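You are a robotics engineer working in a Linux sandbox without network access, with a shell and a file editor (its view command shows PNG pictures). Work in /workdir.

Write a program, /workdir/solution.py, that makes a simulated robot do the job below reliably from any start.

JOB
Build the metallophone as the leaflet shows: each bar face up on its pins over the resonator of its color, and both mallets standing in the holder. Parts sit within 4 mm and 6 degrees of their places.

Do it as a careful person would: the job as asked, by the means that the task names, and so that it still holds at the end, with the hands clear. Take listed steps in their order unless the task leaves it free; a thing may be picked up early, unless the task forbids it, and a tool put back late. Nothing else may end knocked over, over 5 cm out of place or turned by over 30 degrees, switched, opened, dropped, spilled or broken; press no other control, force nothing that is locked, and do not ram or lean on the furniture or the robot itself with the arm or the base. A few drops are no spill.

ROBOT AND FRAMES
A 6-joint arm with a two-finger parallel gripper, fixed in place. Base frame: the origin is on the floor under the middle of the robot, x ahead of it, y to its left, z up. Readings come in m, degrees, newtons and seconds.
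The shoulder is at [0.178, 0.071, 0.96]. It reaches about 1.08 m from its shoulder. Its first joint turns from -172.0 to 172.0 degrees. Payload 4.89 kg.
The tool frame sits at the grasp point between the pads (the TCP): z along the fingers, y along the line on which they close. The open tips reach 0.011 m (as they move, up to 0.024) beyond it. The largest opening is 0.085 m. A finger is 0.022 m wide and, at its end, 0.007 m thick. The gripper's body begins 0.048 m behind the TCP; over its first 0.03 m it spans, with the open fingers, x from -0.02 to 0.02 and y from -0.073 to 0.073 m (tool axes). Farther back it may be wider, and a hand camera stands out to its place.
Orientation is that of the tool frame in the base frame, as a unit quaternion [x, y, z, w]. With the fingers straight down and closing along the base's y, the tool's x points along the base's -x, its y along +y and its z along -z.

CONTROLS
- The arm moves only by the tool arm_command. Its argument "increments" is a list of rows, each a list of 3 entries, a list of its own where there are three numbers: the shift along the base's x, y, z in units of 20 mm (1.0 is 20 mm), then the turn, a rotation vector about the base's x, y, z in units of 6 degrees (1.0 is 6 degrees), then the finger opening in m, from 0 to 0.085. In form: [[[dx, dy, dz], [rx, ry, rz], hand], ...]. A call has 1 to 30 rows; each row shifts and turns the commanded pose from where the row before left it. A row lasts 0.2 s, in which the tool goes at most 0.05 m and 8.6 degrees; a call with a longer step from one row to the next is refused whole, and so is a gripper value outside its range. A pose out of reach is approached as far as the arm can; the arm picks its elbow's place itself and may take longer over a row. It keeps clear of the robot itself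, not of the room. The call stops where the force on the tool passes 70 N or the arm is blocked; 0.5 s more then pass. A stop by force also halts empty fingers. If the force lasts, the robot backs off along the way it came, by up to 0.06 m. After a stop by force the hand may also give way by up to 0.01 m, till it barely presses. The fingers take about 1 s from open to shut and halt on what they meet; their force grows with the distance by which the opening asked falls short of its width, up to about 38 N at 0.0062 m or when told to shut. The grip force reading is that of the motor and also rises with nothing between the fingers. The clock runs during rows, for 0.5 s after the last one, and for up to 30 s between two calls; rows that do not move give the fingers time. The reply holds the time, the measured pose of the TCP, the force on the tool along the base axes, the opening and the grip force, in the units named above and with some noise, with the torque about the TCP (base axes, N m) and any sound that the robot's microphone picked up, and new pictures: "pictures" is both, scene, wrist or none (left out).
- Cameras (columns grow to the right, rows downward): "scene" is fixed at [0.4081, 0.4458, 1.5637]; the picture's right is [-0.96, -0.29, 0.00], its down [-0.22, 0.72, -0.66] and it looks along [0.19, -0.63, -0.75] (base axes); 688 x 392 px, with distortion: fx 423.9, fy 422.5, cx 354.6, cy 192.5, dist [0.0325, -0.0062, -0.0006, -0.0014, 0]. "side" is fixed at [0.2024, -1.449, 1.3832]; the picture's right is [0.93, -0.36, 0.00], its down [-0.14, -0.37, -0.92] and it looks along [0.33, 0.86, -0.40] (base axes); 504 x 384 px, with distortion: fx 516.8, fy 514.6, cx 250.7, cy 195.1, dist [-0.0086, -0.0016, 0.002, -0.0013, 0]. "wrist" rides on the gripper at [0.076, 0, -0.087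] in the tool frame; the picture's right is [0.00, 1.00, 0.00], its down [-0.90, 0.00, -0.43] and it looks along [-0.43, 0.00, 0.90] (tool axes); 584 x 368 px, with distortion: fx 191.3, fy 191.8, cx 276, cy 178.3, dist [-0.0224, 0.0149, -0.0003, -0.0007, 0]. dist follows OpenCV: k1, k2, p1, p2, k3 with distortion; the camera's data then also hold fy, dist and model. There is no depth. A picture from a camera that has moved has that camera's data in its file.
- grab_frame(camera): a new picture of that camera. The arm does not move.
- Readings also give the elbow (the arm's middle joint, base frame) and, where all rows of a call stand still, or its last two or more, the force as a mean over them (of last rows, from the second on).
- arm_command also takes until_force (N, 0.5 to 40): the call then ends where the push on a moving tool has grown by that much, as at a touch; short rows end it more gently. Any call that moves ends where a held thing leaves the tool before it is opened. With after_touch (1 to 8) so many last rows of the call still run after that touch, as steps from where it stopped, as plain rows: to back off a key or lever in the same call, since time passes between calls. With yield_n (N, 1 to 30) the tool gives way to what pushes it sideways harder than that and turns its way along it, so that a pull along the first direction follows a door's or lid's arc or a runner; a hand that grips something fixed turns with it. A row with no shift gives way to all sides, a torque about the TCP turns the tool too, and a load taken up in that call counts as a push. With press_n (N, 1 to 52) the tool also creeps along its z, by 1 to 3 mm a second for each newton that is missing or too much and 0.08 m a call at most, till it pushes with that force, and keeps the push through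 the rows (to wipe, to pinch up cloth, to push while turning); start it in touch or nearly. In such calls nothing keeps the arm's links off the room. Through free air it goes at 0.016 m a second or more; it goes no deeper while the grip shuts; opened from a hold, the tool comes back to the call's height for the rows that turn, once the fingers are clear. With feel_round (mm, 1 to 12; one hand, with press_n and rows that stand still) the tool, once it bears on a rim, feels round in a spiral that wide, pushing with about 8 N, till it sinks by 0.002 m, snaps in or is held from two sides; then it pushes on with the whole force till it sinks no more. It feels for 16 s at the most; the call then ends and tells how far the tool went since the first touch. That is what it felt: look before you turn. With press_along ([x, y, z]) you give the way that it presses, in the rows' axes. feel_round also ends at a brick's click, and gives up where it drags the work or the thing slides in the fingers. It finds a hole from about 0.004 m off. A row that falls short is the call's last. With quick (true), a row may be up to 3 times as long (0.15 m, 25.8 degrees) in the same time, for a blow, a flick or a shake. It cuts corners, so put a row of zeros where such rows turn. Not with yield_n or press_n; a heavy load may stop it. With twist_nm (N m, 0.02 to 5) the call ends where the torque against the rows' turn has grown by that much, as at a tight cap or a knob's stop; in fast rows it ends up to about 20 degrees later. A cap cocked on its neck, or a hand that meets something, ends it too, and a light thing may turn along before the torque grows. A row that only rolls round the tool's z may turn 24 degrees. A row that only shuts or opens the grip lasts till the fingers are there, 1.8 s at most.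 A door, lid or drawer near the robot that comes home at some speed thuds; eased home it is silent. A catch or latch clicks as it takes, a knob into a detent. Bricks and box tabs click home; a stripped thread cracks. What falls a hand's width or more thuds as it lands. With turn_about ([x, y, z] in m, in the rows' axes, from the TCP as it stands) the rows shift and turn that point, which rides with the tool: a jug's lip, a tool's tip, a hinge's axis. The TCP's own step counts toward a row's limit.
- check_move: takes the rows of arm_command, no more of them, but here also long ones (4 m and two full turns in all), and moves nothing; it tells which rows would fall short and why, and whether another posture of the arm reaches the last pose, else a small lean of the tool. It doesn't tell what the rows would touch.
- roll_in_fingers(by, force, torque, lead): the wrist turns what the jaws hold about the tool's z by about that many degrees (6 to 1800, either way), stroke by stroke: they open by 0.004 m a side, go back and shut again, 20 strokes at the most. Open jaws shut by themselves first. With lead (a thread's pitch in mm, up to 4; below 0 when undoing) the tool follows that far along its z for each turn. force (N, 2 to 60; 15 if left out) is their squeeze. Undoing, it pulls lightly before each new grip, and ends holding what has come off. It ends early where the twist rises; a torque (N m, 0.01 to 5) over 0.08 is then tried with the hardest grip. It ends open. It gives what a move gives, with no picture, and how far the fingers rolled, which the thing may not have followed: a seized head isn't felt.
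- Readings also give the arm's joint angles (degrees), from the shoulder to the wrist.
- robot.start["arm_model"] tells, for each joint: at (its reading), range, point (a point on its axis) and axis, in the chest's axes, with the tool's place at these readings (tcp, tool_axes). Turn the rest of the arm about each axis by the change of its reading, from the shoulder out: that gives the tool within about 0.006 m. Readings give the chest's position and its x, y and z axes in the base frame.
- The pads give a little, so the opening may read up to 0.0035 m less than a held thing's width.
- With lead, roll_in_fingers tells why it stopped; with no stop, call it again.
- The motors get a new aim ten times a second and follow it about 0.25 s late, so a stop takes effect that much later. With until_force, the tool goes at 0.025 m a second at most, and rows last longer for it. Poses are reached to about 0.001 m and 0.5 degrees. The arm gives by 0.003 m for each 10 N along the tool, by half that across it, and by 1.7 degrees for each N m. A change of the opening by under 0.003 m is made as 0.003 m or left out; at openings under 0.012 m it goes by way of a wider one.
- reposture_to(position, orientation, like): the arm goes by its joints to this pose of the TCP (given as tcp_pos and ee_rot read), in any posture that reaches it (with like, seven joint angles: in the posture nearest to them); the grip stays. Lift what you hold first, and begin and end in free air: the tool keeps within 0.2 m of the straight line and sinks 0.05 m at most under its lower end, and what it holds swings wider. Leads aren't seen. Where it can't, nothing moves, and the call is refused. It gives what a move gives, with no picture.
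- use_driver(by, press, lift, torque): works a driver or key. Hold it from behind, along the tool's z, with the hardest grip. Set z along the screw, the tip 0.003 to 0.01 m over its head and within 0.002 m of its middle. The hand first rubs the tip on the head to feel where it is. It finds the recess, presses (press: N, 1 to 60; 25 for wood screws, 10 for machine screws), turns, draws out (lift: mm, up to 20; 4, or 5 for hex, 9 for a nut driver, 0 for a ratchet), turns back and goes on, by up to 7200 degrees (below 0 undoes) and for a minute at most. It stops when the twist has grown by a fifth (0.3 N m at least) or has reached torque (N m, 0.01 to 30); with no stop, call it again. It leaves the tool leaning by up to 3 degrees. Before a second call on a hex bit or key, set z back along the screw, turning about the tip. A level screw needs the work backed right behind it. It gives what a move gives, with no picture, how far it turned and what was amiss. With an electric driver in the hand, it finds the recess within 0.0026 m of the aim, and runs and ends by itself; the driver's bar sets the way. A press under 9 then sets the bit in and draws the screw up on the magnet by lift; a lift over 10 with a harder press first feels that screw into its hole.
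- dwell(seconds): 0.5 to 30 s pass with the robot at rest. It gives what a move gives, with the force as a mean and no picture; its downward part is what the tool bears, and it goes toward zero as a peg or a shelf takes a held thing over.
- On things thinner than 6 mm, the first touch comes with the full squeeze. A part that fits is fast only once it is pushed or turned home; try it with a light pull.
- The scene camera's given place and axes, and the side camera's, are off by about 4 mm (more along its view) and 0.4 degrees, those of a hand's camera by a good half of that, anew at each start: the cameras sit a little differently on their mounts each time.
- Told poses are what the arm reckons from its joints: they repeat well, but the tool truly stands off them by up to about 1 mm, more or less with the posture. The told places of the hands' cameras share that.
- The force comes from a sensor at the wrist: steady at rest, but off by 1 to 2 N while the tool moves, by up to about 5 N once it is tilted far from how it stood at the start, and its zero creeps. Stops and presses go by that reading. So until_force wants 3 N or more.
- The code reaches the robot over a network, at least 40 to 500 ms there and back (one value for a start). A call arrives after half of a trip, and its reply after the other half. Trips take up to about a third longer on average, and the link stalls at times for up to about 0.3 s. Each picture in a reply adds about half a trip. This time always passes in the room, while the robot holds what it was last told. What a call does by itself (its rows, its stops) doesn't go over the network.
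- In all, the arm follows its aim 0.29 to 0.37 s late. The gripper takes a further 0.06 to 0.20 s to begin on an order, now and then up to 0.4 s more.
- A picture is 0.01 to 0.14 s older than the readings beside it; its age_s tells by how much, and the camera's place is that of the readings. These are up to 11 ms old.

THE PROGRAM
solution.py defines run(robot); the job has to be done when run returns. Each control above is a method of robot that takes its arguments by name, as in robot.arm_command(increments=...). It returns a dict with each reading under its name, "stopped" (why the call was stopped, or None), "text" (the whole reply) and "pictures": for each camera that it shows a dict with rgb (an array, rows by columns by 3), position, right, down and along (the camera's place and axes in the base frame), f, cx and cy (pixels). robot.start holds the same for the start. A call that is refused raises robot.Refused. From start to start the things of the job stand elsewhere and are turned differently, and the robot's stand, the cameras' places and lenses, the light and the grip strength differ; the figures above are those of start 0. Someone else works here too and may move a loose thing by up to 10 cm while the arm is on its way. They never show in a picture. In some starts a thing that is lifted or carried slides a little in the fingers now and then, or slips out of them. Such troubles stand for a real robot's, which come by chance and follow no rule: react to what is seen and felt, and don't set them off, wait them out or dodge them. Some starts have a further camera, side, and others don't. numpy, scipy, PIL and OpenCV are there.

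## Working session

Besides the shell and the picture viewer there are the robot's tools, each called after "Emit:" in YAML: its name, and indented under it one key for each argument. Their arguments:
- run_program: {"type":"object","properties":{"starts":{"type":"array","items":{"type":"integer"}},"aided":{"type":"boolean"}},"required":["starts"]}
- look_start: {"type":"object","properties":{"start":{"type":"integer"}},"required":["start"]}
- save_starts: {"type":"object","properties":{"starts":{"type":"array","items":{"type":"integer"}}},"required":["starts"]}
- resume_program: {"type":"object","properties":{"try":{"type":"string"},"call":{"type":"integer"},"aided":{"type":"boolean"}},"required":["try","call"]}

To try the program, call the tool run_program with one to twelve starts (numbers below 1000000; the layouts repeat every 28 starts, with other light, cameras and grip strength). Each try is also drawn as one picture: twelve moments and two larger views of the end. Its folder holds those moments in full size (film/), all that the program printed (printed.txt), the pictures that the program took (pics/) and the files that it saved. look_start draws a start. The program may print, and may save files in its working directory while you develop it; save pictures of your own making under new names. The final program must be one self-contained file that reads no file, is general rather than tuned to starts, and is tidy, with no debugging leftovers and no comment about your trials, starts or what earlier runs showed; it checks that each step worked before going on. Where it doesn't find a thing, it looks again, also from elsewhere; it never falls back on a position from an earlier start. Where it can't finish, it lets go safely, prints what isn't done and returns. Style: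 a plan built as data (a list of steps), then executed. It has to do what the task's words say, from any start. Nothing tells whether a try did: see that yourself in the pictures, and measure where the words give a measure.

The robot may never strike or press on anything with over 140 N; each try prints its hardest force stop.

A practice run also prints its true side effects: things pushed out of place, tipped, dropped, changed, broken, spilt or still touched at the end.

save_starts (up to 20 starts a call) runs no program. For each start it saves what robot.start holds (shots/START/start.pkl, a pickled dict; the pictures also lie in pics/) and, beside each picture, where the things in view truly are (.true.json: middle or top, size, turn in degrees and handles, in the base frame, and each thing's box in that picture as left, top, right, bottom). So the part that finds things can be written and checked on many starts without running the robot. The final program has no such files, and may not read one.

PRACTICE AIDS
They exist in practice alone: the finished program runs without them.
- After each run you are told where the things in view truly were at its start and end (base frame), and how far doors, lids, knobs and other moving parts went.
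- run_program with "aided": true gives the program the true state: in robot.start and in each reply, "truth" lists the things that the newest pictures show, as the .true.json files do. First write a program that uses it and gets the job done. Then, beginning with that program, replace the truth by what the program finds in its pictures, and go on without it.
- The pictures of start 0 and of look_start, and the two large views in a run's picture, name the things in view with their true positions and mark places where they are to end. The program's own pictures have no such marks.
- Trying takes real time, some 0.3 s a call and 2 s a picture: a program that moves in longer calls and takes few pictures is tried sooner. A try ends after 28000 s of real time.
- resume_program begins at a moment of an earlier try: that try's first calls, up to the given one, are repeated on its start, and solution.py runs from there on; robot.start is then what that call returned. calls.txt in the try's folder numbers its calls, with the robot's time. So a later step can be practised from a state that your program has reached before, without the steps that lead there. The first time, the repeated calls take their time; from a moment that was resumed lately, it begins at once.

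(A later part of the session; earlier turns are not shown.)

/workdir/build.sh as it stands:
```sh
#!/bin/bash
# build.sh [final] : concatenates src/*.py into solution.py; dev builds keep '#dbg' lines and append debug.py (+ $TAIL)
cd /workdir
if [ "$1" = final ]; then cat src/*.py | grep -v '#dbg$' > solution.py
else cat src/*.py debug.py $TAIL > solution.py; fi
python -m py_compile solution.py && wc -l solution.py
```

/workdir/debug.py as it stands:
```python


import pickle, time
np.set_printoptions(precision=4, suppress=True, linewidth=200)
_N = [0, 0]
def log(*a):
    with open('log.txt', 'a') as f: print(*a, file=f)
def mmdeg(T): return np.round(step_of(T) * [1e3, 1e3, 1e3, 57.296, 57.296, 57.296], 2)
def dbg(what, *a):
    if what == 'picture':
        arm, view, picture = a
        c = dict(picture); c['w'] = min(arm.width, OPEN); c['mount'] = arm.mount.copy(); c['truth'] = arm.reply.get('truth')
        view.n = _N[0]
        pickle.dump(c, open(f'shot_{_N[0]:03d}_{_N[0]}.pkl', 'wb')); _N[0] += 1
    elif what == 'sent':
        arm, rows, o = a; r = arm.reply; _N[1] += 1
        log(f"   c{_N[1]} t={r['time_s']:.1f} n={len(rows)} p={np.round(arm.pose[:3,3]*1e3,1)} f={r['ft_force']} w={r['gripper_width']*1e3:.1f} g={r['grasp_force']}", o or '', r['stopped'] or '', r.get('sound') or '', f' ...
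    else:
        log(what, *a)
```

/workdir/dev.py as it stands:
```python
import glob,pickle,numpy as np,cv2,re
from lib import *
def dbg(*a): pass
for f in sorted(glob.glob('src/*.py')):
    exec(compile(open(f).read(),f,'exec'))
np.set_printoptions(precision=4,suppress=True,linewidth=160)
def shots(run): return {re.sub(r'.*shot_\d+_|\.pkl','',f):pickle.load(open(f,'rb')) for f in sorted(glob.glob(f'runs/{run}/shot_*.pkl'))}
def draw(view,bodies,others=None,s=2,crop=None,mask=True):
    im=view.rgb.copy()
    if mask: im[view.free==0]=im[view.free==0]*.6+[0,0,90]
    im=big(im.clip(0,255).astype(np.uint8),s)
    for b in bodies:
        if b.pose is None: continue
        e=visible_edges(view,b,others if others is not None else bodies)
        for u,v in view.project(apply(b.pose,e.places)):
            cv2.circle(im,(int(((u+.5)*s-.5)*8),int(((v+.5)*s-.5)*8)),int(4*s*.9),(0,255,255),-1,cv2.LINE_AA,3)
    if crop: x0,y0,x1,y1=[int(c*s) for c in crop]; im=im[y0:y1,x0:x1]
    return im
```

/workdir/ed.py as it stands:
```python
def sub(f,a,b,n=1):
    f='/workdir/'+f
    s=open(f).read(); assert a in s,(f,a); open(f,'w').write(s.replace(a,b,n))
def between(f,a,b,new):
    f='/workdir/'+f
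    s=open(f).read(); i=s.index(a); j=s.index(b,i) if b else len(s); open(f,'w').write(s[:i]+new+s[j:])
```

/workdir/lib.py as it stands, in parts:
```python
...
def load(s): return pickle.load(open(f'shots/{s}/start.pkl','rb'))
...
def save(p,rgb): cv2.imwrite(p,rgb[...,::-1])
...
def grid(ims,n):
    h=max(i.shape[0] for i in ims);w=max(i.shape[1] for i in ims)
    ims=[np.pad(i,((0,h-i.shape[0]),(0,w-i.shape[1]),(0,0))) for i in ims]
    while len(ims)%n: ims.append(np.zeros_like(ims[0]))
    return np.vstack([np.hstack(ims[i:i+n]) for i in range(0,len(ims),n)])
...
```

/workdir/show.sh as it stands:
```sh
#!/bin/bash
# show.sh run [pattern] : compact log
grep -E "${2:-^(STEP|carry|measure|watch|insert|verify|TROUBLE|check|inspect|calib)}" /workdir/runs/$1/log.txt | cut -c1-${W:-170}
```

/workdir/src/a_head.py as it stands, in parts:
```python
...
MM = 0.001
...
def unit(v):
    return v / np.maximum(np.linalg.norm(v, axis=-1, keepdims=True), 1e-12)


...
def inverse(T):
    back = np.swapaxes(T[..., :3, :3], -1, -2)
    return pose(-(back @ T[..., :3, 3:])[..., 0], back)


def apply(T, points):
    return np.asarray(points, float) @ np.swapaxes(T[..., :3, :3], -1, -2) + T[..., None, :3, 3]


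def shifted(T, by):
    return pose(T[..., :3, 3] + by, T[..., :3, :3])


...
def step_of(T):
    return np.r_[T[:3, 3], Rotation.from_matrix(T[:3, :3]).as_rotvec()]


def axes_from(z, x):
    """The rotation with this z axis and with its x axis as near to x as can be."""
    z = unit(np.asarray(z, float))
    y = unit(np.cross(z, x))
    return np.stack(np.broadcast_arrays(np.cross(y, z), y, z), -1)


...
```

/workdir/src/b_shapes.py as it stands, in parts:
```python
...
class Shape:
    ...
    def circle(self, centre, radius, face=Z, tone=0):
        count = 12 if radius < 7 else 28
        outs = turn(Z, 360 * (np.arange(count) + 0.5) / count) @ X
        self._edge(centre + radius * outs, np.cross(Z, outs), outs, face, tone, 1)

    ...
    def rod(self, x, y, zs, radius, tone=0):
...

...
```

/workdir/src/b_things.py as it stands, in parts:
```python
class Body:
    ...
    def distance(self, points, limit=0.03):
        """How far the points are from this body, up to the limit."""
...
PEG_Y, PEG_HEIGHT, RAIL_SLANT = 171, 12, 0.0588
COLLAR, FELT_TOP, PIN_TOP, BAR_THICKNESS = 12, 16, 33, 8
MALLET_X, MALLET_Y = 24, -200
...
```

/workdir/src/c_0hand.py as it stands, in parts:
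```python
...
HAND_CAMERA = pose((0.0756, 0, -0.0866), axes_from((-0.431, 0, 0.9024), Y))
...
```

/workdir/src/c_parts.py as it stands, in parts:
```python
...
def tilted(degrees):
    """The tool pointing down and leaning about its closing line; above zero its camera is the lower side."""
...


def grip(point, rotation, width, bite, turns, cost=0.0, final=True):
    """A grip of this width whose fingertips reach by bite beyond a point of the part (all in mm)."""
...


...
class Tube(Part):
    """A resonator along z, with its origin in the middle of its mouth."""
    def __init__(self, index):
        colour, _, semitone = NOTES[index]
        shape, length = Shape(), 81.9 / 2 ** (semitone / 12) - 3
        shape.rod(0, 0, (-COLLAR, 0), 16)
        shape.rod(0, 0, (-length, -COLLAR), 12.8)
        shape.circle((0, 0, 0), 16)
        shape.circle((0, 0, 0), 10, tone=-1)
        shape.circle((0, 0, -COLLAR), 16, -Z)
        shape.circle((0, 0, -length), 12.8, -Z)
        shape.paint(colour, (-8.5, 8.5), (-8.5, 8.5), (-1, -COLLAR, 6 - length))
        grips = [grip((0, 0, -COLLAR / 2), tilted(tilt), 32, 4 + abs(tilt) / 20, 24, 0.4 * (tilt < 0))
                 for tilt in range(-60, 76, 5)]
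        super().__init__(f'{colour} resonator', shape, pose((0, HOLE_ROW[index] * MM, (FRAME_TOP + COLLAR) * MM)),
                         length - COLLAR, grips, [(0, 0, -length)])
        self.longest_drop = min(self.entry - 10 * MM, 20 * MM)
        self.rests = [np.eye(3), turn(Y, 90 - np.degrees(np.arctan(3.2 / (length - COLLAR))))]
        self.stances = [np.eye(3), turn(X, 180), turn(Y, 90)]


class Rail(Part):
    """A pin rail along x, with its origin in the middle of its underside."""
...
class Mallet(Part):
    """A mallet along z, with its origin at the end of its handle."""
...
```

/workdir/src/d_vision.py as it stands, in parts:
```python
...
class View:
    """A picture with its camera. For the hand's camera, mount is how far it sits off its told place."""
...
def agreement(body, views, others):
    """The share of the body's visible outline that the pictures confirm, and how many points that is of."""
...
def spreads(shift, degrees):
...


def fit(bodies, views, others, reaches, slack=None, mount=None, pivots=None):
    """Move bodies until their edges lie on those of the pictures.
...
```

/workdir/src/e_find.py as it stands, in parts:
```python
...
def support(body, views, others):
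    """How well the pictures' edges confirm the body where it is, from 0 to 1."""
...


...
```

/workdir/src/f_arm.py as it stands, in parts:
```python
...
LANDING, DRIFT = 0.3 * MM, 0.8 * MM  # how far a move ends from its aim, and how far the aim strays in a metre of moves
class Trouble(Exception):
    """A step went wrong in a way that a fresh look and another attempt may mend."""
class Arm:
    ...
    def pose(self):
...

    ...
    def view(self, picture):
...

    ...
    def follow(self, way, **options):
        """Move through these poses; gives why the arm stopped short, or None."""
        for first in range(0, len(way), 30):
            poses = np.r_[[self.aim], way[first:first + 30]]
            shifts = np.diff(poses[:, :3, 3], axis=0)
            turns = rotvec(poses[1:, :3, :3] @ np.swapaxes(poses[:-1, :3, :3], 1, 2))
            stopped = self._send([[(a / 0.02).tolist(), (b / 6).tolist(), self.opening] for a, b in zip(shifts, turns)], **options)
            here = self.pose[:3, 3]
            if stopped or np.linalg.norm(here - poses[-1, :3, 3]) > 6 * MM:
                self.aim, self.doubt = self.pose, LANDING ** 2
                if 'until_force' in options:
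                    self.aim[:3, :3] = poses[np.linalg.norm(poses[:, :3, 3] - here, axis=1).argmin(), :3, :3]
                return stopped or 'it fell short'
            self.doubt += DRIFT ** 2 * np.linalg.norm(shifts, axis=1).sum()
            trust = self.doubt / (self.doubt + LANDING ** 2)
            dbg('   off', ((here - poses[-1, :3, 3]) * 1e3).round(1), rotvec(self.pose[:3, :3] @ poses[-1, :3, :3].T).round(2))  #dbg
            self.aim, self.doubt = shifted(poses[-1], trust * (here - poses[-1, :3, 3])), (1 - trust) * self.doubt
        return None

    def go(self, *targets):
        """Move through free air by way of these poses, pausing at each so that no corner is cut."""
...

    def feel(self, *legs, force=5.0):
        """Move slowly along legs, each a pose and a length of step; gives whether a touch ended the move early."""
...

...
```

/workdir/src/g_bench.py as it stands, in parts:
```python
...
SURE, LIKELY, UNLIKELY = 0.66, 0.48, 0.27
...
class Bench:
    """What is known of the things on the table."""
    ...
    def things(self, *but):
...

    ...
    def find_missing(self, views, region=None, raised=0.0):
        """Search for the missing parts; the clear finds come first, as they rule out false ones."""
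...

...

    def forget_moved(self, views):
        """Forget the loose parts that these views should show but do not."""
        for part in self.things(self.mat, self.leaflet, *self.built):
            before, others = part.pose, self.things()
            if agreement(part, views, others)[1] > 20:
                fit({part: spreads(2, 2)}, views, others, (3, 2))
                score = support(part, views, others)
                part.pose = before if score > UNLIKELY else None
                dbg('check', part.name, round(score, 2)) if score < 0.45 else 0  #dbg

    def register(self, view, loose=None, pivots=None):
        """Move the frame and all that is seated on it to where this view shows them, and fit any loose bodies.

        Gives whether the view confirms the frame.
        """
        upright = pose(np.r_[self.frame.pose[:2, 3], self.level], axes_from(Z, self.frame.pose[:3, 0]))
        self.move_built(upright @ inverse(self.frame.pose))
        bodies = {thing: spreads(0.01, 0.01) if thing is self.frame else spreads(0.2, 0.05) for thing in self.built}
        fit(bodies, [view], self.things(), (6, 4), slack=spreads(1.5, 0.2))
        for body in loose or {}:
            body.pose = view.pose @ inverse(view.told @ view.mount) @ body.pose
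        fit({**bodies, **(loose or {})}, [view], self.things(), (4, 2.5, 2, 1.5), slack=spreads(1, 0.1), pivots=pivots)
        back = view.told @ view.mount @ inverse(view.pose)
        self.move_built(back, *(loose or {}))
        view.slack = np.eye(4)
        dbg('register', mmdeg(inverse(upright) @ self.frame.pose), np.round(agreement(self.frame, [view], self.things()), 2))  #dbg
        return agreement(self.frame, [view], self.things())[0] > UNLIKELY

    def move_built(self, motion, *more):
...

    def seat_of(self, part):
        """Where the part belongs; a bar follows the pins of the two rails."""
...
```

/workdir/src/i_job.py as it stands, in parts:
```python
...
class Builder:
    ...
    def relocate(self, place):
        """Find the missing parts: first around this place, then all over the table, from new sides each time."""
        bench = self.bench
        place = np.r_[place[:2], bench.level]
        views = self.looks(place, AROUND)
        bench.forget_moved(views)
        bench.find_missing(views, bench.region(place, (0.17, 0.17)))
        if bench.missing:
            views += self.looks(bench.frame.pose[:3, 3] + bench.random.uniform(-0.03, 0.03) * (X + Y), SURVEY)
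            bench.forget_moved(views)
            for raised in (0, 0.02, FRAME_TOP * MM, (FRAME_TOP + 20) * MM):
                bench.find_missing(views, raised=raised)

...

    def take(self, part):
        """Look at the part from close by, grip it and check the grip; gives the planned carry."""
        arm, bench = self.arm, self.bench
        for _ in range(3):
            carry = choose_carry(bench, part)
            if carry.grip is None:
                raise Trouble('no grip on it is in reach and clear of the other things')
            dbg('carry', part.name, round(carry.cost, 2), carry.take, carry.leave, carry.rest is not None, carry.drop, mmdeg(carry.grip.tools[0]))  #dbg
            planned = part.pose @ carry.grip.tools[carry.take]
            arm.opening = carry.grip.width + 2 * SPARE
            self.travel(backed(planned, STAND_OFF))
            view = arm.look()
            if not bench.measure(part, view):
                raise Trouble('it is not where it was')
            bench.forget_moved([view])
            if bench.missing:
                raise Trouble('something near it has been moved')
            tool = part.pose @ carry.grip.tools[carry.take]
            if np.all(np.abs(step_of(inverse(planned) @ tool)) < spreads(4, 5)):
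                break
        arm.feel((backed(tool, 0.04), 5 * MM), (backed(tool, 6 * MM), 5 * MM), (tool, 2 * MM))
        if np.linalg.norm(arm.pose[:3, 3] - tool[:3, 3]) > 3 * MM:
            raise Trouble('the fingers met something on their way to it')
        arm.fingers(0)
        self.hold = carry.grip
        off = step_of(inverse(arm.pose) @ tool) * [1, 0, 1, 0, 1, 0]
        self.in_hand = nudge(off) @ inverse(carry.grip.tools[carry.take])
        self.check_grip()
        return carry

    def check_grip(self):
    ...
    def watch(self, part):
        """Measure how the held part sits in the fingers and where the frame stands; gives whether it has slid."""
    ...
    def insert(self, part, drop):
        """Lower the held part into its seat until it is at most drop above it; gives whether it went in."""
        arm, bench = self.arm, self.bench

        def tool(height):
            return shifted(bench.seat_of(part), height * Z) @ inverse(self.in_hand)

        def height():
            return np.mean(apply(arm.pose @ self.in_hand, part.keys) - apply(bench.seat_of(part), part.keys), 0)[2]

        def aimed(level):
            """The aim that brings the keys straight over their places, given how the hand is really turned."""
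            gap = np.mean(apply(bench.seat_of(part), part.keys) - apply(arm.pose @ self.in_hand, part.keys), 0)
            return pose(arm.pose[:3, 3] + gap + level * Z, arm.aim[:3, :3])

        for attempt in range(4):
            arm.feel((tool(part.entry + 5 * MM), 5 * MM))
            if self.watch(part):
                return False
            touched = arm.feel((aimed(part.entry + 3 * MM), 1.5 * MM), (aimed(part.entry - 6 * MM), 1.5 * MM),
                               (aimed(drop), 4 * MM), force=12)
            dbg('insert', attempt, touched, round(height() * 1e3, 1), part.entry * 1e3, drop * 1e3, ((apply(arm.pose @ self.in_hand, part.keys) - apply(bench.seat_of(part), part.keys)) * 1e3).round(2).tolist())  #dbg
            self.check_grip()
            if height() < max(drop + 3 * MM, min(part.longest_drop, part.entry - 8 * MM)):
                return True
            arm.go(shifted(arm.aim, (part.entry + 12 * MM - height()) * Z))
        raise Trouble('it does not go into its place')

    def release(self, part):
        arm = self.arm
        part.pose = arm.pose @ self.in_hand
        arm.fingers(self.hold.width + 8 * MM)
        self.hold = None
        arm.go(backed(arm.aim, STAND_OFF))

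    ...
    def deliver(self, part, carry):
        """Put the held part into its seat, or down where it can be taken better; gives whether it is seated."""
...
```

View /workdir/v/a.png

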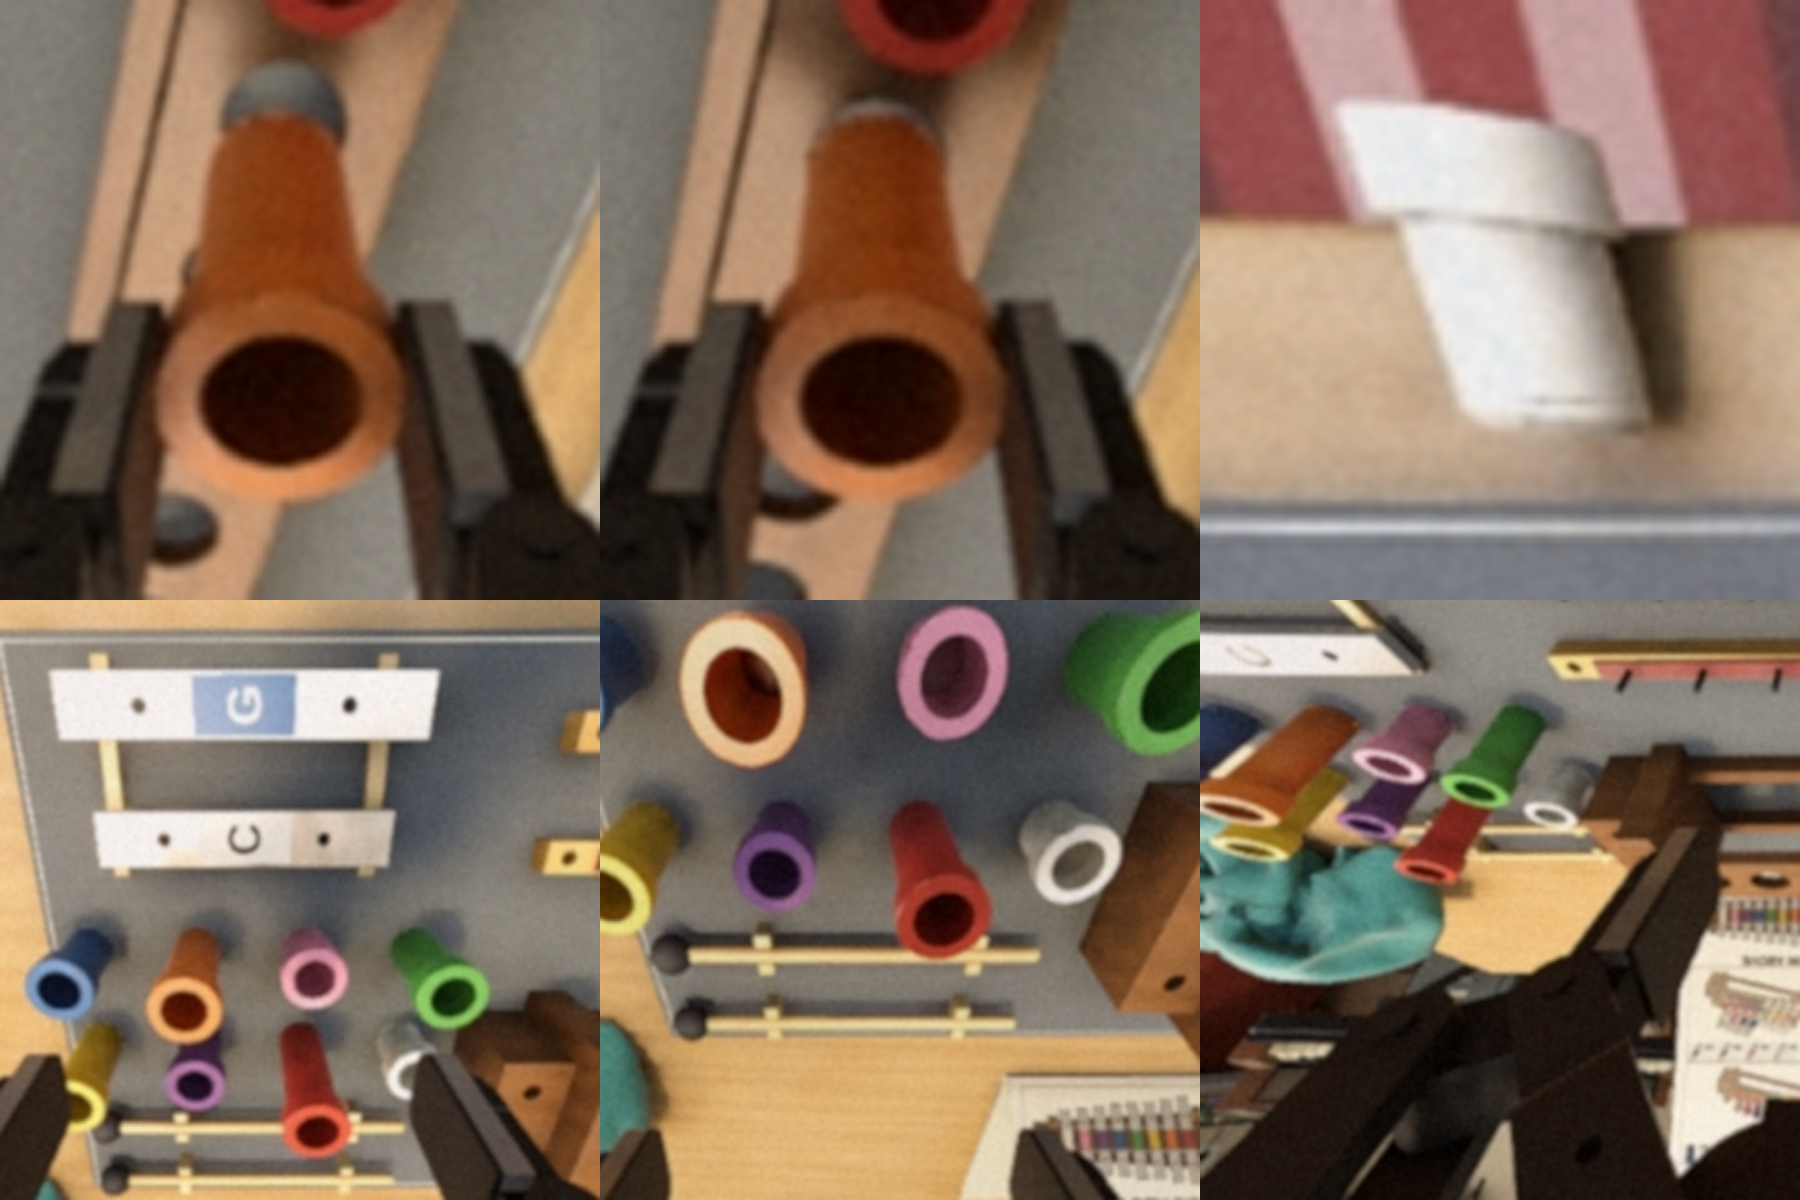

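```bash
cd /workdir && export OMP_NUM_THREADS=1 && cat > /tmp/e4.py <<'EOF'
from ed import *
sub('src/c_parts.py','''        shape.rod(0, 0, (-length, -COLLAR), 12.8)
''','''        shape.rod(0, 0, (FOOT - length, -COLLAR), 12.8)
        shape.rod(0, 0, (-length, FOOT - length), 11)
''')
sub('src/c_parts.py','''shape.circle((0, 0, -length), 12.8, -Z)''','''shape.circle((0, 0, FOOT - length), 12.8, -Z)''')
sub('src/c_parts.py','''np.arctan(3.2 / (length - COLLAR))''','''np.arctan(3.2 / (length - COLLAR - FOOT))''')
sub('src/b_things.py','''COLLAR, FELT_TOP, PIN_TOP, BAR_THICKNESS = 12, 16, 33, 8''','''COLLAR, FOOT, FELT_TOP, PIN_TOP, BAR_THICKNESS = 12, 4, 16, 33, 8''')
sub('src/f_arm.py','''            if stopped or np.linalg.norm(here - poses[-1, :3, 3]) > 6 * MM:
                self.aim, self.doubt = self.pose, LANDING ** 2
                if 'until_force' in options:
                    self.aim[:3, :3] = poses[np.linalg.norm(poses[:, :3, 3] - here, axis=1).argmin(), :3, :3]
                return stopped or 'it fell short'
''','''            if stopped and 'until_force' in options:  # a touch leaves the aim on the way, as far along as the tool got
                along = np.sum((here - poses[:-1, :3, 3]) * shifts, 1) / (np.sum(shifts ** 2, 1) + 1e-12)
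                points = poses[:-1, :3, 3] + np.clip(along, 0, 1)[:, None] * shifts
                row = np.linalg.norm(points - here, axis=1).argmin()
                self.aim = pose(points[row], poses[row + 1, :3, :3])
                return stopped
            if stopped or np.linalg.norm(here - poses[-1, :3, 3]) > 6 * MM:
                self.aim, self.doubt = self.pose, 4 * LANDING ** 2
                return stopped or 'it fell short'
''')
EOF
python - < /tmp/e4.py
cat > /tmp/h.py <<'EOF'
from dev import *
import dev
def test(run,n,idx,tilt=0):
    c=shots(run)[str(n)]; v=View(c,c['mount'],c['w']); tool=v.told@inverse(HAND_CAMERA)
    for dev.FOOT in (0.1,3,4,5):
        p=Tube(idx); h=inverse(grip((0,0,-6),tilted(tilt),32,4+abs(tilt)/20,24).tools[0]); p.pose=tool@h
        fit({p:spreads((3,1,3),(3,5,.1))},[v],[p],(4,2.5,2,1.5),pivots={p:inverse(h)})
        print(run,n,dev.FOOT,(step_of(inverse(tool)@p.pose@inverse(h))*[1e3,1e3,1e3,57,57,57]).round(2),round(support(p,[v],[p]),2))
test('011_start3',18,1); test('008_start3',15,0); test('008_start3',20,1); test('008_start3',25,2,15)
EOF
python - < /tmp/h.py; grep -n -B4 'check blue' runs/011_start3/log.txt | grep pic | head -3 | cut -c1-140
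```

```text
011_start3 18 0.1 [-0.24  0.28 -0.02  0.77 -0.55 -0.  ] 0.72
011_start3 18 3 [-0.09  0.3  -0.45  0.78  0.14 -0.  ] 0.71
011_start3 18 4 [-0.05  0.32 -0.58  0.79  0.41 -0.  ] 0.7
011_start3 18 5 [ 0.05  0.32 -0.8   0.77  0.69  0.  ] 0.69
008_start3 15 0.1 [-2.03  0.11  0.62 -0.23 -0.32  0.  ] 0.66
008_start3 15 3 [-1.99  0.11  0.4  -0.21  0.36  0.  ] 0.64
008_start3 15 4 [-1.97  0.11  0.3  -0.2   0.59 -0.  ] 0.64
008_start3 15 5 [-2.55  0.29  0.62 -0.04  1.17 -0.  ] 0.64
008_start3 20 0.1 [-0.6  -0.07 -0.27 -0.91 -0.87  0.  ] 0.71
008_start3 20 3 [-0.54 -0.05 -0.6  -0.94 -0.09  0.  ] 0.71
008_start3 20 4 [-0.51 -0.05 -0.74 -0.93  0.18  0.  ] 0.71
008_start3 20 5 [-0.42 -0.04 -0.93 -0.91  0.43 -0.  ] 0.7
008_start3 25 0.1 [-1.15  0.01  0.14 -0.66 -0.85  0.  ] 0.76
008_start3 25 3 [-0.72  0.01 -0.68 -0.66  0.17  0.  ] 0.73
008_start3 25 4 [-0.5   0.01 -1.03 -0.66  0.45  0.  ] 0.71
008_start3 25 5 [-0.36  0.01 -1.26 -0.67  0.62  0.  ] 0.68
175-   c73 t=179.9 n=1 p=[ 769.3 -220.1  882.7] f=[0.3, 0.1, 0.1] w=46.5 g=0.1 {'pictures': 'wrist'}   pic27
235-   c104 t=251.6 n=1 p=[ 769.  -219.   882.3] f=[0.3, 0.3, -0.3] w=46.5 g=0.0 {'pictures': 'wrist'}   pic42
294-   c135 t=323.2 n=1 p=[ 767.9 -219.6  882.4] f=[0.2, -0.4, -0.1] w=46.5 g=0.1 {'pictures': 'wrist'}   pic57
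```

```bash
cd /workdir && cat > /tmp/e5.py <<'EOF'
from ed import *
sub('src/b_things.py','= 12, 4, 16, 33, 8','= 12, 3.5, 16, 33, 8')
between('src/i_job.py','        for attempt in range(4):\n            arm.feel((tool(part.entry','    def release','''        for _ in range(3):
            arm.feel((tool(part.entry + 5 * MM), 5 * MM))
            if self.watch(part):
                return False
            line = aimed(0)
            for _ in range(3):
                start = min(height() + 2 * MM, part.entry + 3 * MM)
                arm.feel((shifted(line, start * Z), 1.5 * MM), (shifted(line, max(start - 10 * MM, drop) * Z), 1.5 * MM),
                         (shifted(line, drop * Z), 4 * MM), force=10)
                pushed = (arm.pose[:3, 3] - line[:3, 3]) * (X + Y)
                dbg('insert', round(height() * 1e3, 1), round(part.entry * 1e3), round(drop * 1e3, 1), (pushed * 1e3).round(1), ((apply(arm.pose @ self.in_hand, part.keys) - apply(bench.seat_of(part), part.keys)) * 1e3).round(1).tolist(), arm.reply['ft_force'], arm.reply['moment'])  #dbg
                self.check_grip()
                if height() < drop + 3 * MM:
                    return True
                if height() > part.entry - 1.5 * MM:
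                    break
                line = shifted(line, pushed + 0.4 * MM * unit(pushed))  # a lead-in pushes toward the middle
            arm.go(shifted(arm.aim, (part.entry + 12 * MM - height()) * Z))
        raise Trouble('it does not go into its place')

''')
sub('src/i_job.py','''    def take(self, part):
        """Look at the part from close by, grip it and check the grip; gives the planned carry."""''','''    def take(self, part, wary):
        """Look at the part from close by, grip it and check the grip; gives the planned carry."""''')
sub('src/i_job.py','''            bench.forget_moved([view])
            if bench.missing:
''','''            if wary and bench.forget_moved([view], part.middle, 0.13):
''')
sub('src/i_job.py','''                if bench.missing:
                    self.relocate(place)
                if part.pose is not None and self.deliver(part, self.take(part)):''','''                wary = not bench.missing
                if bench.missing:
                    self.relocate(place)
                if part.pose is not None and self.deliver(part, self.take(part, wary)):''')
sub('src/i_job.py','''        bench.forget_moved(views)
        bench.find_missing(views, bench.region''','''        bench.forget_moved(views, place, 0.25)
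        bench.find_missing(views, bench.region''')
sub('src/i_job.py','''            bench.forget_moved(views)
            for raised''','''            bench.forget_moved(views, place, np.inf)
            for raised''')
between('src/g_bench.py','    def forget_moved','    def register','''    def forget_moved(self, views, place, distance):
        """Forget the loose parts near this place that the views should show but do not; gives whether there are any."""
        for part in self.things(self.mat, self.leaflet, *self.built):
            before, others = part.pose, self.things()
            if part.distance(place[None], distance)[0] < distance and agreement(part, views, others)[1] > 20:
                fit({part: spreads(2, 2)}, views, others, (3, 2))
                score = support(part, views, others)
                part.pose = before if score > UNLIKELY else None
                dbg('check', part.name, round(score, 2)) if score < 0.4 else 0  #dbg
        return bool(self.missing)

''')
EOF
python - < /tmp/e5.py; TAIL= ./build.sh
```

```text
1523 solution.py
```

Emit:
run_program:
  starts: [3]
  aided: true

```text
start 3: the program ran to its end; ended at 912 s after 364 calls; force stops 0; side effects: none; picture: runs/012_start3/film.png
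truly, at the start (base frame, m): pin rail middle [0.66, -0.12, 0.765], turned -90.0 degrees; pin rail middle [0.715, -0.12, 0.765], turned -90.0 degrees; low c tone bar middle [0.818, 0.21, 0.76], turned -90.0 degrees; red resonator middle [0.828, -0.416, 0.788], turned -90.0 degrees; d tone bar middle [0.65, 0.21, 0.76], turned -90.0 degrees; orange resonator middle [0.768, -0.476, 0.784], turned -90.0 degrees; e tone bar middle [0.93, 0.21, 0.76], turned -90.0 degrees; yellow resonator middle [0.828, -0.536, 0.78], turned -90.0 degrees; f tone bar middle [0.706, 0.21, 0.76], turned -90.0 degrees; green resonator middle [0.768, -0.356, 0.778], turned -90.0 degrees; g tone bar middle [0.65, -0.45, 0.76], turned -90.0 degrees; blue resonator middle [0.768, -0.536, 0.775], turned -90.0 degrees; a tone bar middle [0.874, 0.21, 0.76], turned -90.0 degrees; purple resonator middle [0.828, -0.476, 0.772], turned -90.0 degrees; b tone bar middle [0.762, 0.21, 0.76], turned -90.0 degrees; pink resonator middle [0.768, -0.416, 0.769], turned -90.0 degrees
truly, at the end (base frame, m): pin rail middle [0.804, -0.101, 0.841], turned -86.0 degrees; pin rail middle [0.896, -0.101, 0.841], turned -93.0 degrees; low c tone bar middle [0.849, 0.039, 0.846], turned -180.0 degrees; red resonator middle [0.85, 0.039, 0.798], turned -70.0 degrees; d tone bar middle [0.849, -0.001, 0.846], turned -180.0 degrees; orange resonator middle [0.85, -0.002, 0.802], turned -63.0 degrees; e tone bar middle [0.849, -0.041, 0.846], turned 0.0 degrees; yellow resonator middle [0.85, -0.042, 0.806], turned -123.0 degrees; f tone bar middle [0.849, -0.081, 0.846], turned -180.0 degrees; green resonator middle [0.85, -0.081, 0.808], turned -72.0 degrees; g tone bar middle [0.65, -0.45, 0.76], turned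 -90.0 degrees; blue resonator middle [0.85, -0.122, 0.811], turned -97.0 degrees; a tone bar middle [0.874, 0.21, 0.76], turned -90.0 degrees; purple resonator middle [0.85, -0.162, 0.814], turned -124.0 degrees; b tone bar middle [0.762, 0.21, 0.76], turned -90.0 degrees; pink resonator middle [0.85, -0.202, 0.817], turned -77.0 degrees
Could not fit the F bar: no grip on it is in reach and clear of the other things. Not done: fit the F bar, fit the G bar, fit the A bar, fit the B bar, fit the high C bar, fit the far mallet, fit the near mallet, inspect the instrument.
```

```bash
cd /workdir && W=150 ./show.sh 012_start3 '^(insert|verify|TROUBLE|check|inspect)' | head -70
```

```text
insert 3.8 67 4.5 [0.4 0.3 0. ] [[0.4, 0.3, 3.8]] [0.2, 0.1, -0.2] [-0.02, 0.03, 0.01]
verify red resonator 0.76 [ 0.04  0.65  0.22 -0.06  0.08  0.  ] True
insert 5.0 58 4.5 [ 0.3 -0.5  0. ] [[0.3, -0.5, 5.0]] [0.0, 0.1, -0.2] [-0.01, 0.02, 0.02]
verify orange resonator 0.73 [-0.03 -0.23 -0.33  0.13  0.05  0.01] True
insert 46.4 50 4.5 [0.1 0.  0. ] [[0.1, 0.1, 46.4]] [0.6, 0.5, 1.3] [0.02, 0.0, 0.0]
insert 46.3 50 4.5 [0.  0.2 0. ] [[0.6, 0.2, 46.3]] [0.4, 0.6, 1.1] [-0.01, 0.05, -0.02]
insert 46.4 50 4.5 [-0.1  0.1  0. ] [[0.7, 0.2, 46.4]] [0.2, 0.2, 1.3] [0.05, 0.01, 0.0]
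insert 46.5 50 4.5 [-0.2  0.3  0. ] [[-0.2, 0.3, 46.5]] [0.8, 0.5, 1.6] [0.07, 0.06, -0.01]
insert 46.5 50 4.5 [0.2 0.  0. ] [[-0.2, 0.7, 46.5]] [0.3, 0.1, 1.9] [-0.01, -0.02, -0.01]
insert 4.4 50 4.5 [-0.3 -0.4  0. ] [[-0.1, 0.4, 4.4]] [0.4, 0.4, 0.7] [-0.03, 0.05, -0.02]
verify yellow resonator 0.73 [ 0.19  0.   -0.08 -0.27 -0.03 -0.03] True
insert 3.7 46 4.5 [0.5 0.3 0. ] [[0.5, 0.3, 3.7]] [0.0, -0.1, -0.5] [-0.05, -0.01, 0.01]
verify green resonator 0.75 [ 0.4   0.32 -0.39  0.2   0.02 -0.  ] True
insert 4.6 40 4.5 [ 0.1 -0.4  0. ] [[0.1, -0.4, 4.6]] [0.4, 0.2, 0.1] [-0.04, 0.06, -0.01]
verify blue resonator 0.77 [ 0.15 -0.39 -0.1   0.22  0.08 -0.02] True
TROUBLE purple resonator it is not where it was
insert 5.3 34 4.5 [ 0.1 -0.2  0. ] [[0.1, -0.2, 5.3]] [0.0, 0.2, 0.3] [-0.03, -0.01, 0.0]
verify purple resonator 0.69 [-0.11 -0.17 -0.14  0.16  0.    0.01] True
insert 3.8 28 4.5 [-0.4 -0.   0. ] [[-0.4, -0.0, 3.8]] [0.2, 0.0, -0.1] [-0.01, 0.03, 0.0]
verify pink resonator 0.72 [-0.22 -0.09 -0.18  0.12 -0.01  0.02] True
insert 4.3 26 4.5 [0.3 0.7 0. ] [[0.4, 0.8, 4.3]] [0.5, 3.1, 0.9] [0.03, 0.01, 0.01]
verify white resonator 0.74 [-0.03 -0.57  0.39  0.02  0.03 -0.01] True
insert 3.3 12 1.5 [ 0.1 -1.   0. ] [[0.2, -0.7, 4.4], [-0.1, -0.7, 2.2]] [-0.6, -0.9, 4.6] [0.3, 0.03, -0.01]
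verify far pin rail 0.83 [-0.12 -0.16  0.65 -0.   -0.06  0.08] True
insert 3.6 12 1.5 [ 0.1 -0.7  0. ] [[0.4, -0.5, 5.0], [-0.0, -0.5, 2.3]] [-0.4, -0.4, 2.4] [-0.02, 0.0, -0.01]
verify near pin rail 0.83 [-0.15  0.03  0.73  0.17  0.01  0.21] True
insert 1.8 17 1.5 [-0.2 -0.2  0. ] [[-0.2, -0.3, 1.3], [-0.2, -0.0, 2.3]] [-0.1, -0.1, -0.7] [0.02, -0.01, 0.01]
verify low C bar 0.81 [-0.28  0.07  0.24  0.05  0.31  0.29] True
insert 2.0 17 1.5 [0.4 0.7 0. ] [[0.4, 0.2, 1.6], [0.4, 1.2, 2.5]] [0.4, 0.2, -0.9] [-0.03, 0.05, 0.0]
verify D bar 0.8 [0.16 0.56 0.22 0.04 0.23 0.35] True
insert 1.3 17 1.5 [0.3 0.3 0. ] [[0.3, 0.4, 1.1], [0.3, 0.3, 1.5]] [-0.3, 0.4, 0.0] [-0.05, -0.08, 0.02]
verify E bar 0.81 [ 0.14  0.18 -0.28  0.04  0.11  0.42] True
insert 0.9 17 1.5 [ 0.4 -0.1  0. ] [[0.4, -0.3, 0.6], [0.4, 0.2, 1.3]] [0.5, 0.3, -0.7] [-0.03, -0.01, 0.02]
verify F bar 0.77 [ 1.04 -0.05 -2.86  0.07  0.33  0.25] False
TROUBLE F bar it does not sit in its place
TROUBLE F bar no grip on it is in reach and clear of the other things
TROUBLE F bar no grip on it is in reach and clear of the other things
TROUBLE F bar no grip on it is in reach and clear of the other things
TROUBLE F bar no grip on it is in reach and clear of the other things
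TROUBLE F bar no grip on it is in reach and clear of the other things
```

```bash
cd /workdir && export OMP_NUM_THREADS=1 && grep -A60 'STEP fit the purple' runs/012_start3/log.txt | grep -E '^(measure|find|carry|check)' | cut -c1-140; grep -A32 'STEP fit the F bar' runs/012_start3/log.txt | grep -E '^(measure|watch|register|verify)|pic[0-9]' | cut -c1-170; W=200 ./show.sh 012_start3 '^(register)' | tail -22 | head -16
```

```text
carry purple resonator 0.58 19 19 False 0.0045000000000000005 [ -3.31   0.    12.78   0.   170.     0.  ]
measure purple resonator [0.01 0.01] [-0.72  0.37 -0.   -0.    0.   -0.  ]
find purple resonator 0.88 [  -2.5 -327.    21.7] 0.0
carry purple resonator 0.49 21 18 False 0.0045000000000000005 [ -1.68   0.    13.25   0.   175.     0.  ]
measure purple resonator [0.7  0.73] [ 0.35 -0.3  -0.04  0.   -0.    0.26]
carry pink resonator 0.31 18 18 False 0.0045000000000000005 [  0.     0.    13.57   0.   180.     0.  ]
measure pink resonator [0.75 0.76] [ 0.14 -0.31  0.02 -0.   -0.    0.  ]
   c200 t=444.1 n=1 p=[705.1 211.1 830.1] f=[0.3, 0.1, 0.3] w=40.0 g=0.0 {'pictures': 'wrist'}   pic70
measure F bar [0.86 0.9 ] [ 0.21  0.16 -0.1  -0.    0.   -0.03]
   c204 t=454.1 n=1 p=[846.9 -81.3 908.4] f=[0.2, 0.5, -0.9] w=26.0 g=44.2 {'pictures': 'wrist'}   pic71
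register [-0.62 -0.04  1.38 -0.03 -0.12 -0.02] [  0.71 121.32]
watch [0.88 0.76 0.76 0.76 0.74 0.76] [-0.15  0.19 -0.01 -0.06  0.15  0.02] keys [[-0.49, -0.53, 40.85], [-0.49, -0.18, 41.14]]
   c206 t=457.2 n=1 p=[847.3 -79.5 888.8] f=[0.3, 0.4, -0.6] w=26.0 g=44.2 {'pictures': 'wrist'}   pic72
register [-0.34  0.15  2.19 -0.01 -0.14 -0.  ] [  0.69 106.42]
watch [0.83 0.72 0.72 0.72 0.72 0.73] [ 0.06  0.03 -0.07  0.01 -0.11 -0.02] keys [[0.46, 0.38, 20.4], [0.46, 0.73, 20.84]]
   c210 t=464.6 n=1 p=[846.3 -80.7 918.5] f=[-0.1, 0.5, 0.0] w=34.0 g=0.0 {'pictures': 'wrist'}   pic73
register [-1.16  0.17  5.3  -0.03 -0.19  0.02] [  0.65 122.37]
verify F bar 0.77 [ 1.04 -0.05 -2.86  0.07  0.33  0.25] False
register [-0.14 -0.35  0.23 -0.07  0.03 -0.02] [  0.65 109.9 ]
register [ 0.13 -0.06  0.7   0.01  0.01 -0.03] [ 0.76 77.84]
register [ 0.28  0.22  0.43  0.04  0.01 -0.01] [ 0.79 68.6 ]
register [-0.16  0.07  0.39  0.09  0.01  0.02] [ 0.76 96.15]
register [-0.02 -0.44  0.09 -0.1  -0.1  -0.  ] [ 0.77 62.78]
register [-0.04  0.12 -0.18  0.02 -0.05  0.06] [ 0.77 59.01]
register [-0.12 -0.03  0.19 -0.12  0.01 -0.05] [ 0.79 93.  ]
register [ 0.51  0.37  0.22 -0.02 -0.09  0.05] [ 0.74 62.47]
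register [-0.1  -0.    0.15 -0.04 -0.04 -0.05] [ 0.77 60.28]
register [-0.24 -0.01  0.16 -0.1  -0.05 -0.05] [ 0.73 91.06]
register [ 0.08  0.41  0.3  -0.01 -0.14  0.05] [  0.71 107.83]
register [-0.16  0.14  0.24  0.02  0.04 -0.  ] [  0.76 106.89]
register [ 0.3  -0.13  0.19  0.01 -0.15 -0.  ] [  0.7  127.05]
register [-0.03  0.11  0.06  0.   -0.12  0.02] [  0.68 104.59]
register [ 0.11  0.08 -0.03  0.03 -0.04  0.01] [ 0.8  97.35]
register [-0.04 -0.31  0.24 -0.   -0.12 -0.  ] [  0.72 113.61]
```

```bash
cd /workdir && export OMP_NUM_THREADS=1 && cat > /tmp/e6.py <<'EOF'
from ed import *
between('src/g_bench.py','    def register','    def move_built','''    def register(self, view, loose=None, pivots=None):
        """Move the frame and all that is seated on it to where this view shows them, and fit any loose bodies.

        Gives whether the view confirms them.
        """
        upright = pose(np.r_[self.frame.pose[:2, 3], self.level], axes_from(Z, self.frame.pose[:3, 0]))
        self.move_built(upright @ inverse(self.frame.pose))
        rigid, loose = {thing: spreads(0.001, 0.001) for thing in self.built}, loose or {}
        fit(rigid, [view], self.things(), (5, 3), slack=spreads(1.5, 0.2))
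        fit(rigid, [view], self.things(), (2, 1.5), slack=spreads(0.5, 0.1))
        self.move_built(view.told @ view.mount @ inverse(view.pose))
        view.slack = np.eye(4)
        if loose:
            fit(loose, [view], self.things(), (3, 2, 1.5), pivots=pivots)
        shares, counts = np.transpose([agreement(thing, [view], self.things()) for thing in self.built])
        dbg('register', mmdeg(inverse(upright) @ self.frame.pose), np.round([shares @ counts / counts.sum(), counts.sum()], 2))  #dbg
        return shares @ counts > 0.4 * (counts.sum() + 15)

''')
between('src/g_bench.py','    def move_built','    def seat_of','''    def move_built(self, motion):
        for thing in self.built:
            thing.pose = motion @ thing.pose

''')
EOF
python - < /tmp/e6.py
cat >> dev.py <<'EOF'
def mmdeg(T): return np.round(step_of(T) * [1e3, 1e3, 1e3, 57.296, 57.296, 57.296], 2)
def nominal(F,n):
    parts=[*map(Tube,range(8)),Rail(1),Rail(-1),*map(Bar,range(8)),Mallet(1),Mallet(-1)]
    b=Bench(parts); b.frame.pose=pose(F); b.level=F[2]
    for p in parts[:n]: p.pose=b.seat_of(p); p.seated=True
    return b
def shot(run,n):
    c=pickle.load(open(f'runs/{run}/shot_{n:03d}_{n}.pkl','rb')); v=View(c,c['mount'],c['w']); v.tool=v.told@inverse(HAND_CAMERA); return v
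EOF
cat > /tmp/h.py <<'EOF'
from dev import *
import dev
dev.dbg=print
ims=[]
for n,k in ((53,9),(57,10),(61,11),(65,12),(69,13),(73,14)):
    b=nominal((.8487,-.1011,.7496),k); v=shot('012_start3',n); b.register(v)
    for p in b.parts[7:k]:
        a=p.pose; fit({p:spreads(1,1)},[v],b.things(),(2,1.5)); print('   ',p.name,mmdeg(inverse(a)@p.pose),round(support(p,[v],b.things()),2)) if n in(57,73) else 0; p.pose=a
    if n in (57,73): ims.append(draw(v,b.things(),s=3,crop=(100,0,450,300),mask=False))
save('v/a.png',grid(ims,2))
EOF
python - < /tmp/h.py
```

```text
register [ 0.05 -0.44  0.74 -0.15 -0.01  0.08] [  0.83 624.54]
register [ 0.21  0.21  1.4   0.01 -0.14  0.13] [  0.83 860.94]
    white resonator [-0.31 -0.08  0.05 -0.01 -0.01 -0.  ] 0.32
    far pin rail [ 0.08 -0.16 -0.22  0.19  0.08 -0.06] 0.9
    near pin rail [ 0.06  0.04  0.78  0.21 -0.15  0.03] 0.84
register [ 0.31  0.77  1.08  0.11 -0.15  0.13] [   0.8  1275.36]
register [ 0.2   0.8   1.42  0.04 -0.08  0.09] [   0.78 1457.1 ]
register [ 0.39  0.85  1.56  0.09 -0.    0.14] [   0.79 1516.65]
register [-0.24  0.89  1.75  0.09 -0.03  0.18] [   0.75 1663.28]
    white resonator [-0.48 -0.43 -0.15 -0.   -0.02  0.  ] 0.73
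    far pin rail [ 0.01 -0.29 -0.14 -0.14  0.08 -0.12] 0.85
    near pin rail [ 0.29 -0.24 -0.09  0.19  0.1  -0.  ] 0.77
    low C bar [-0.39 -0.2   0.09  1.08  0.04  0.21] 0.8
    D bar [-0.19  0.39  0.19  0.91  0.09  0.22] 0.76
    E bar [-0.18  0.24  0.09  0.49  0.13  0.33] 0.63
    F bar [-0.43  0.14  0.16 -0.    0.11  0.09] 0.79
```

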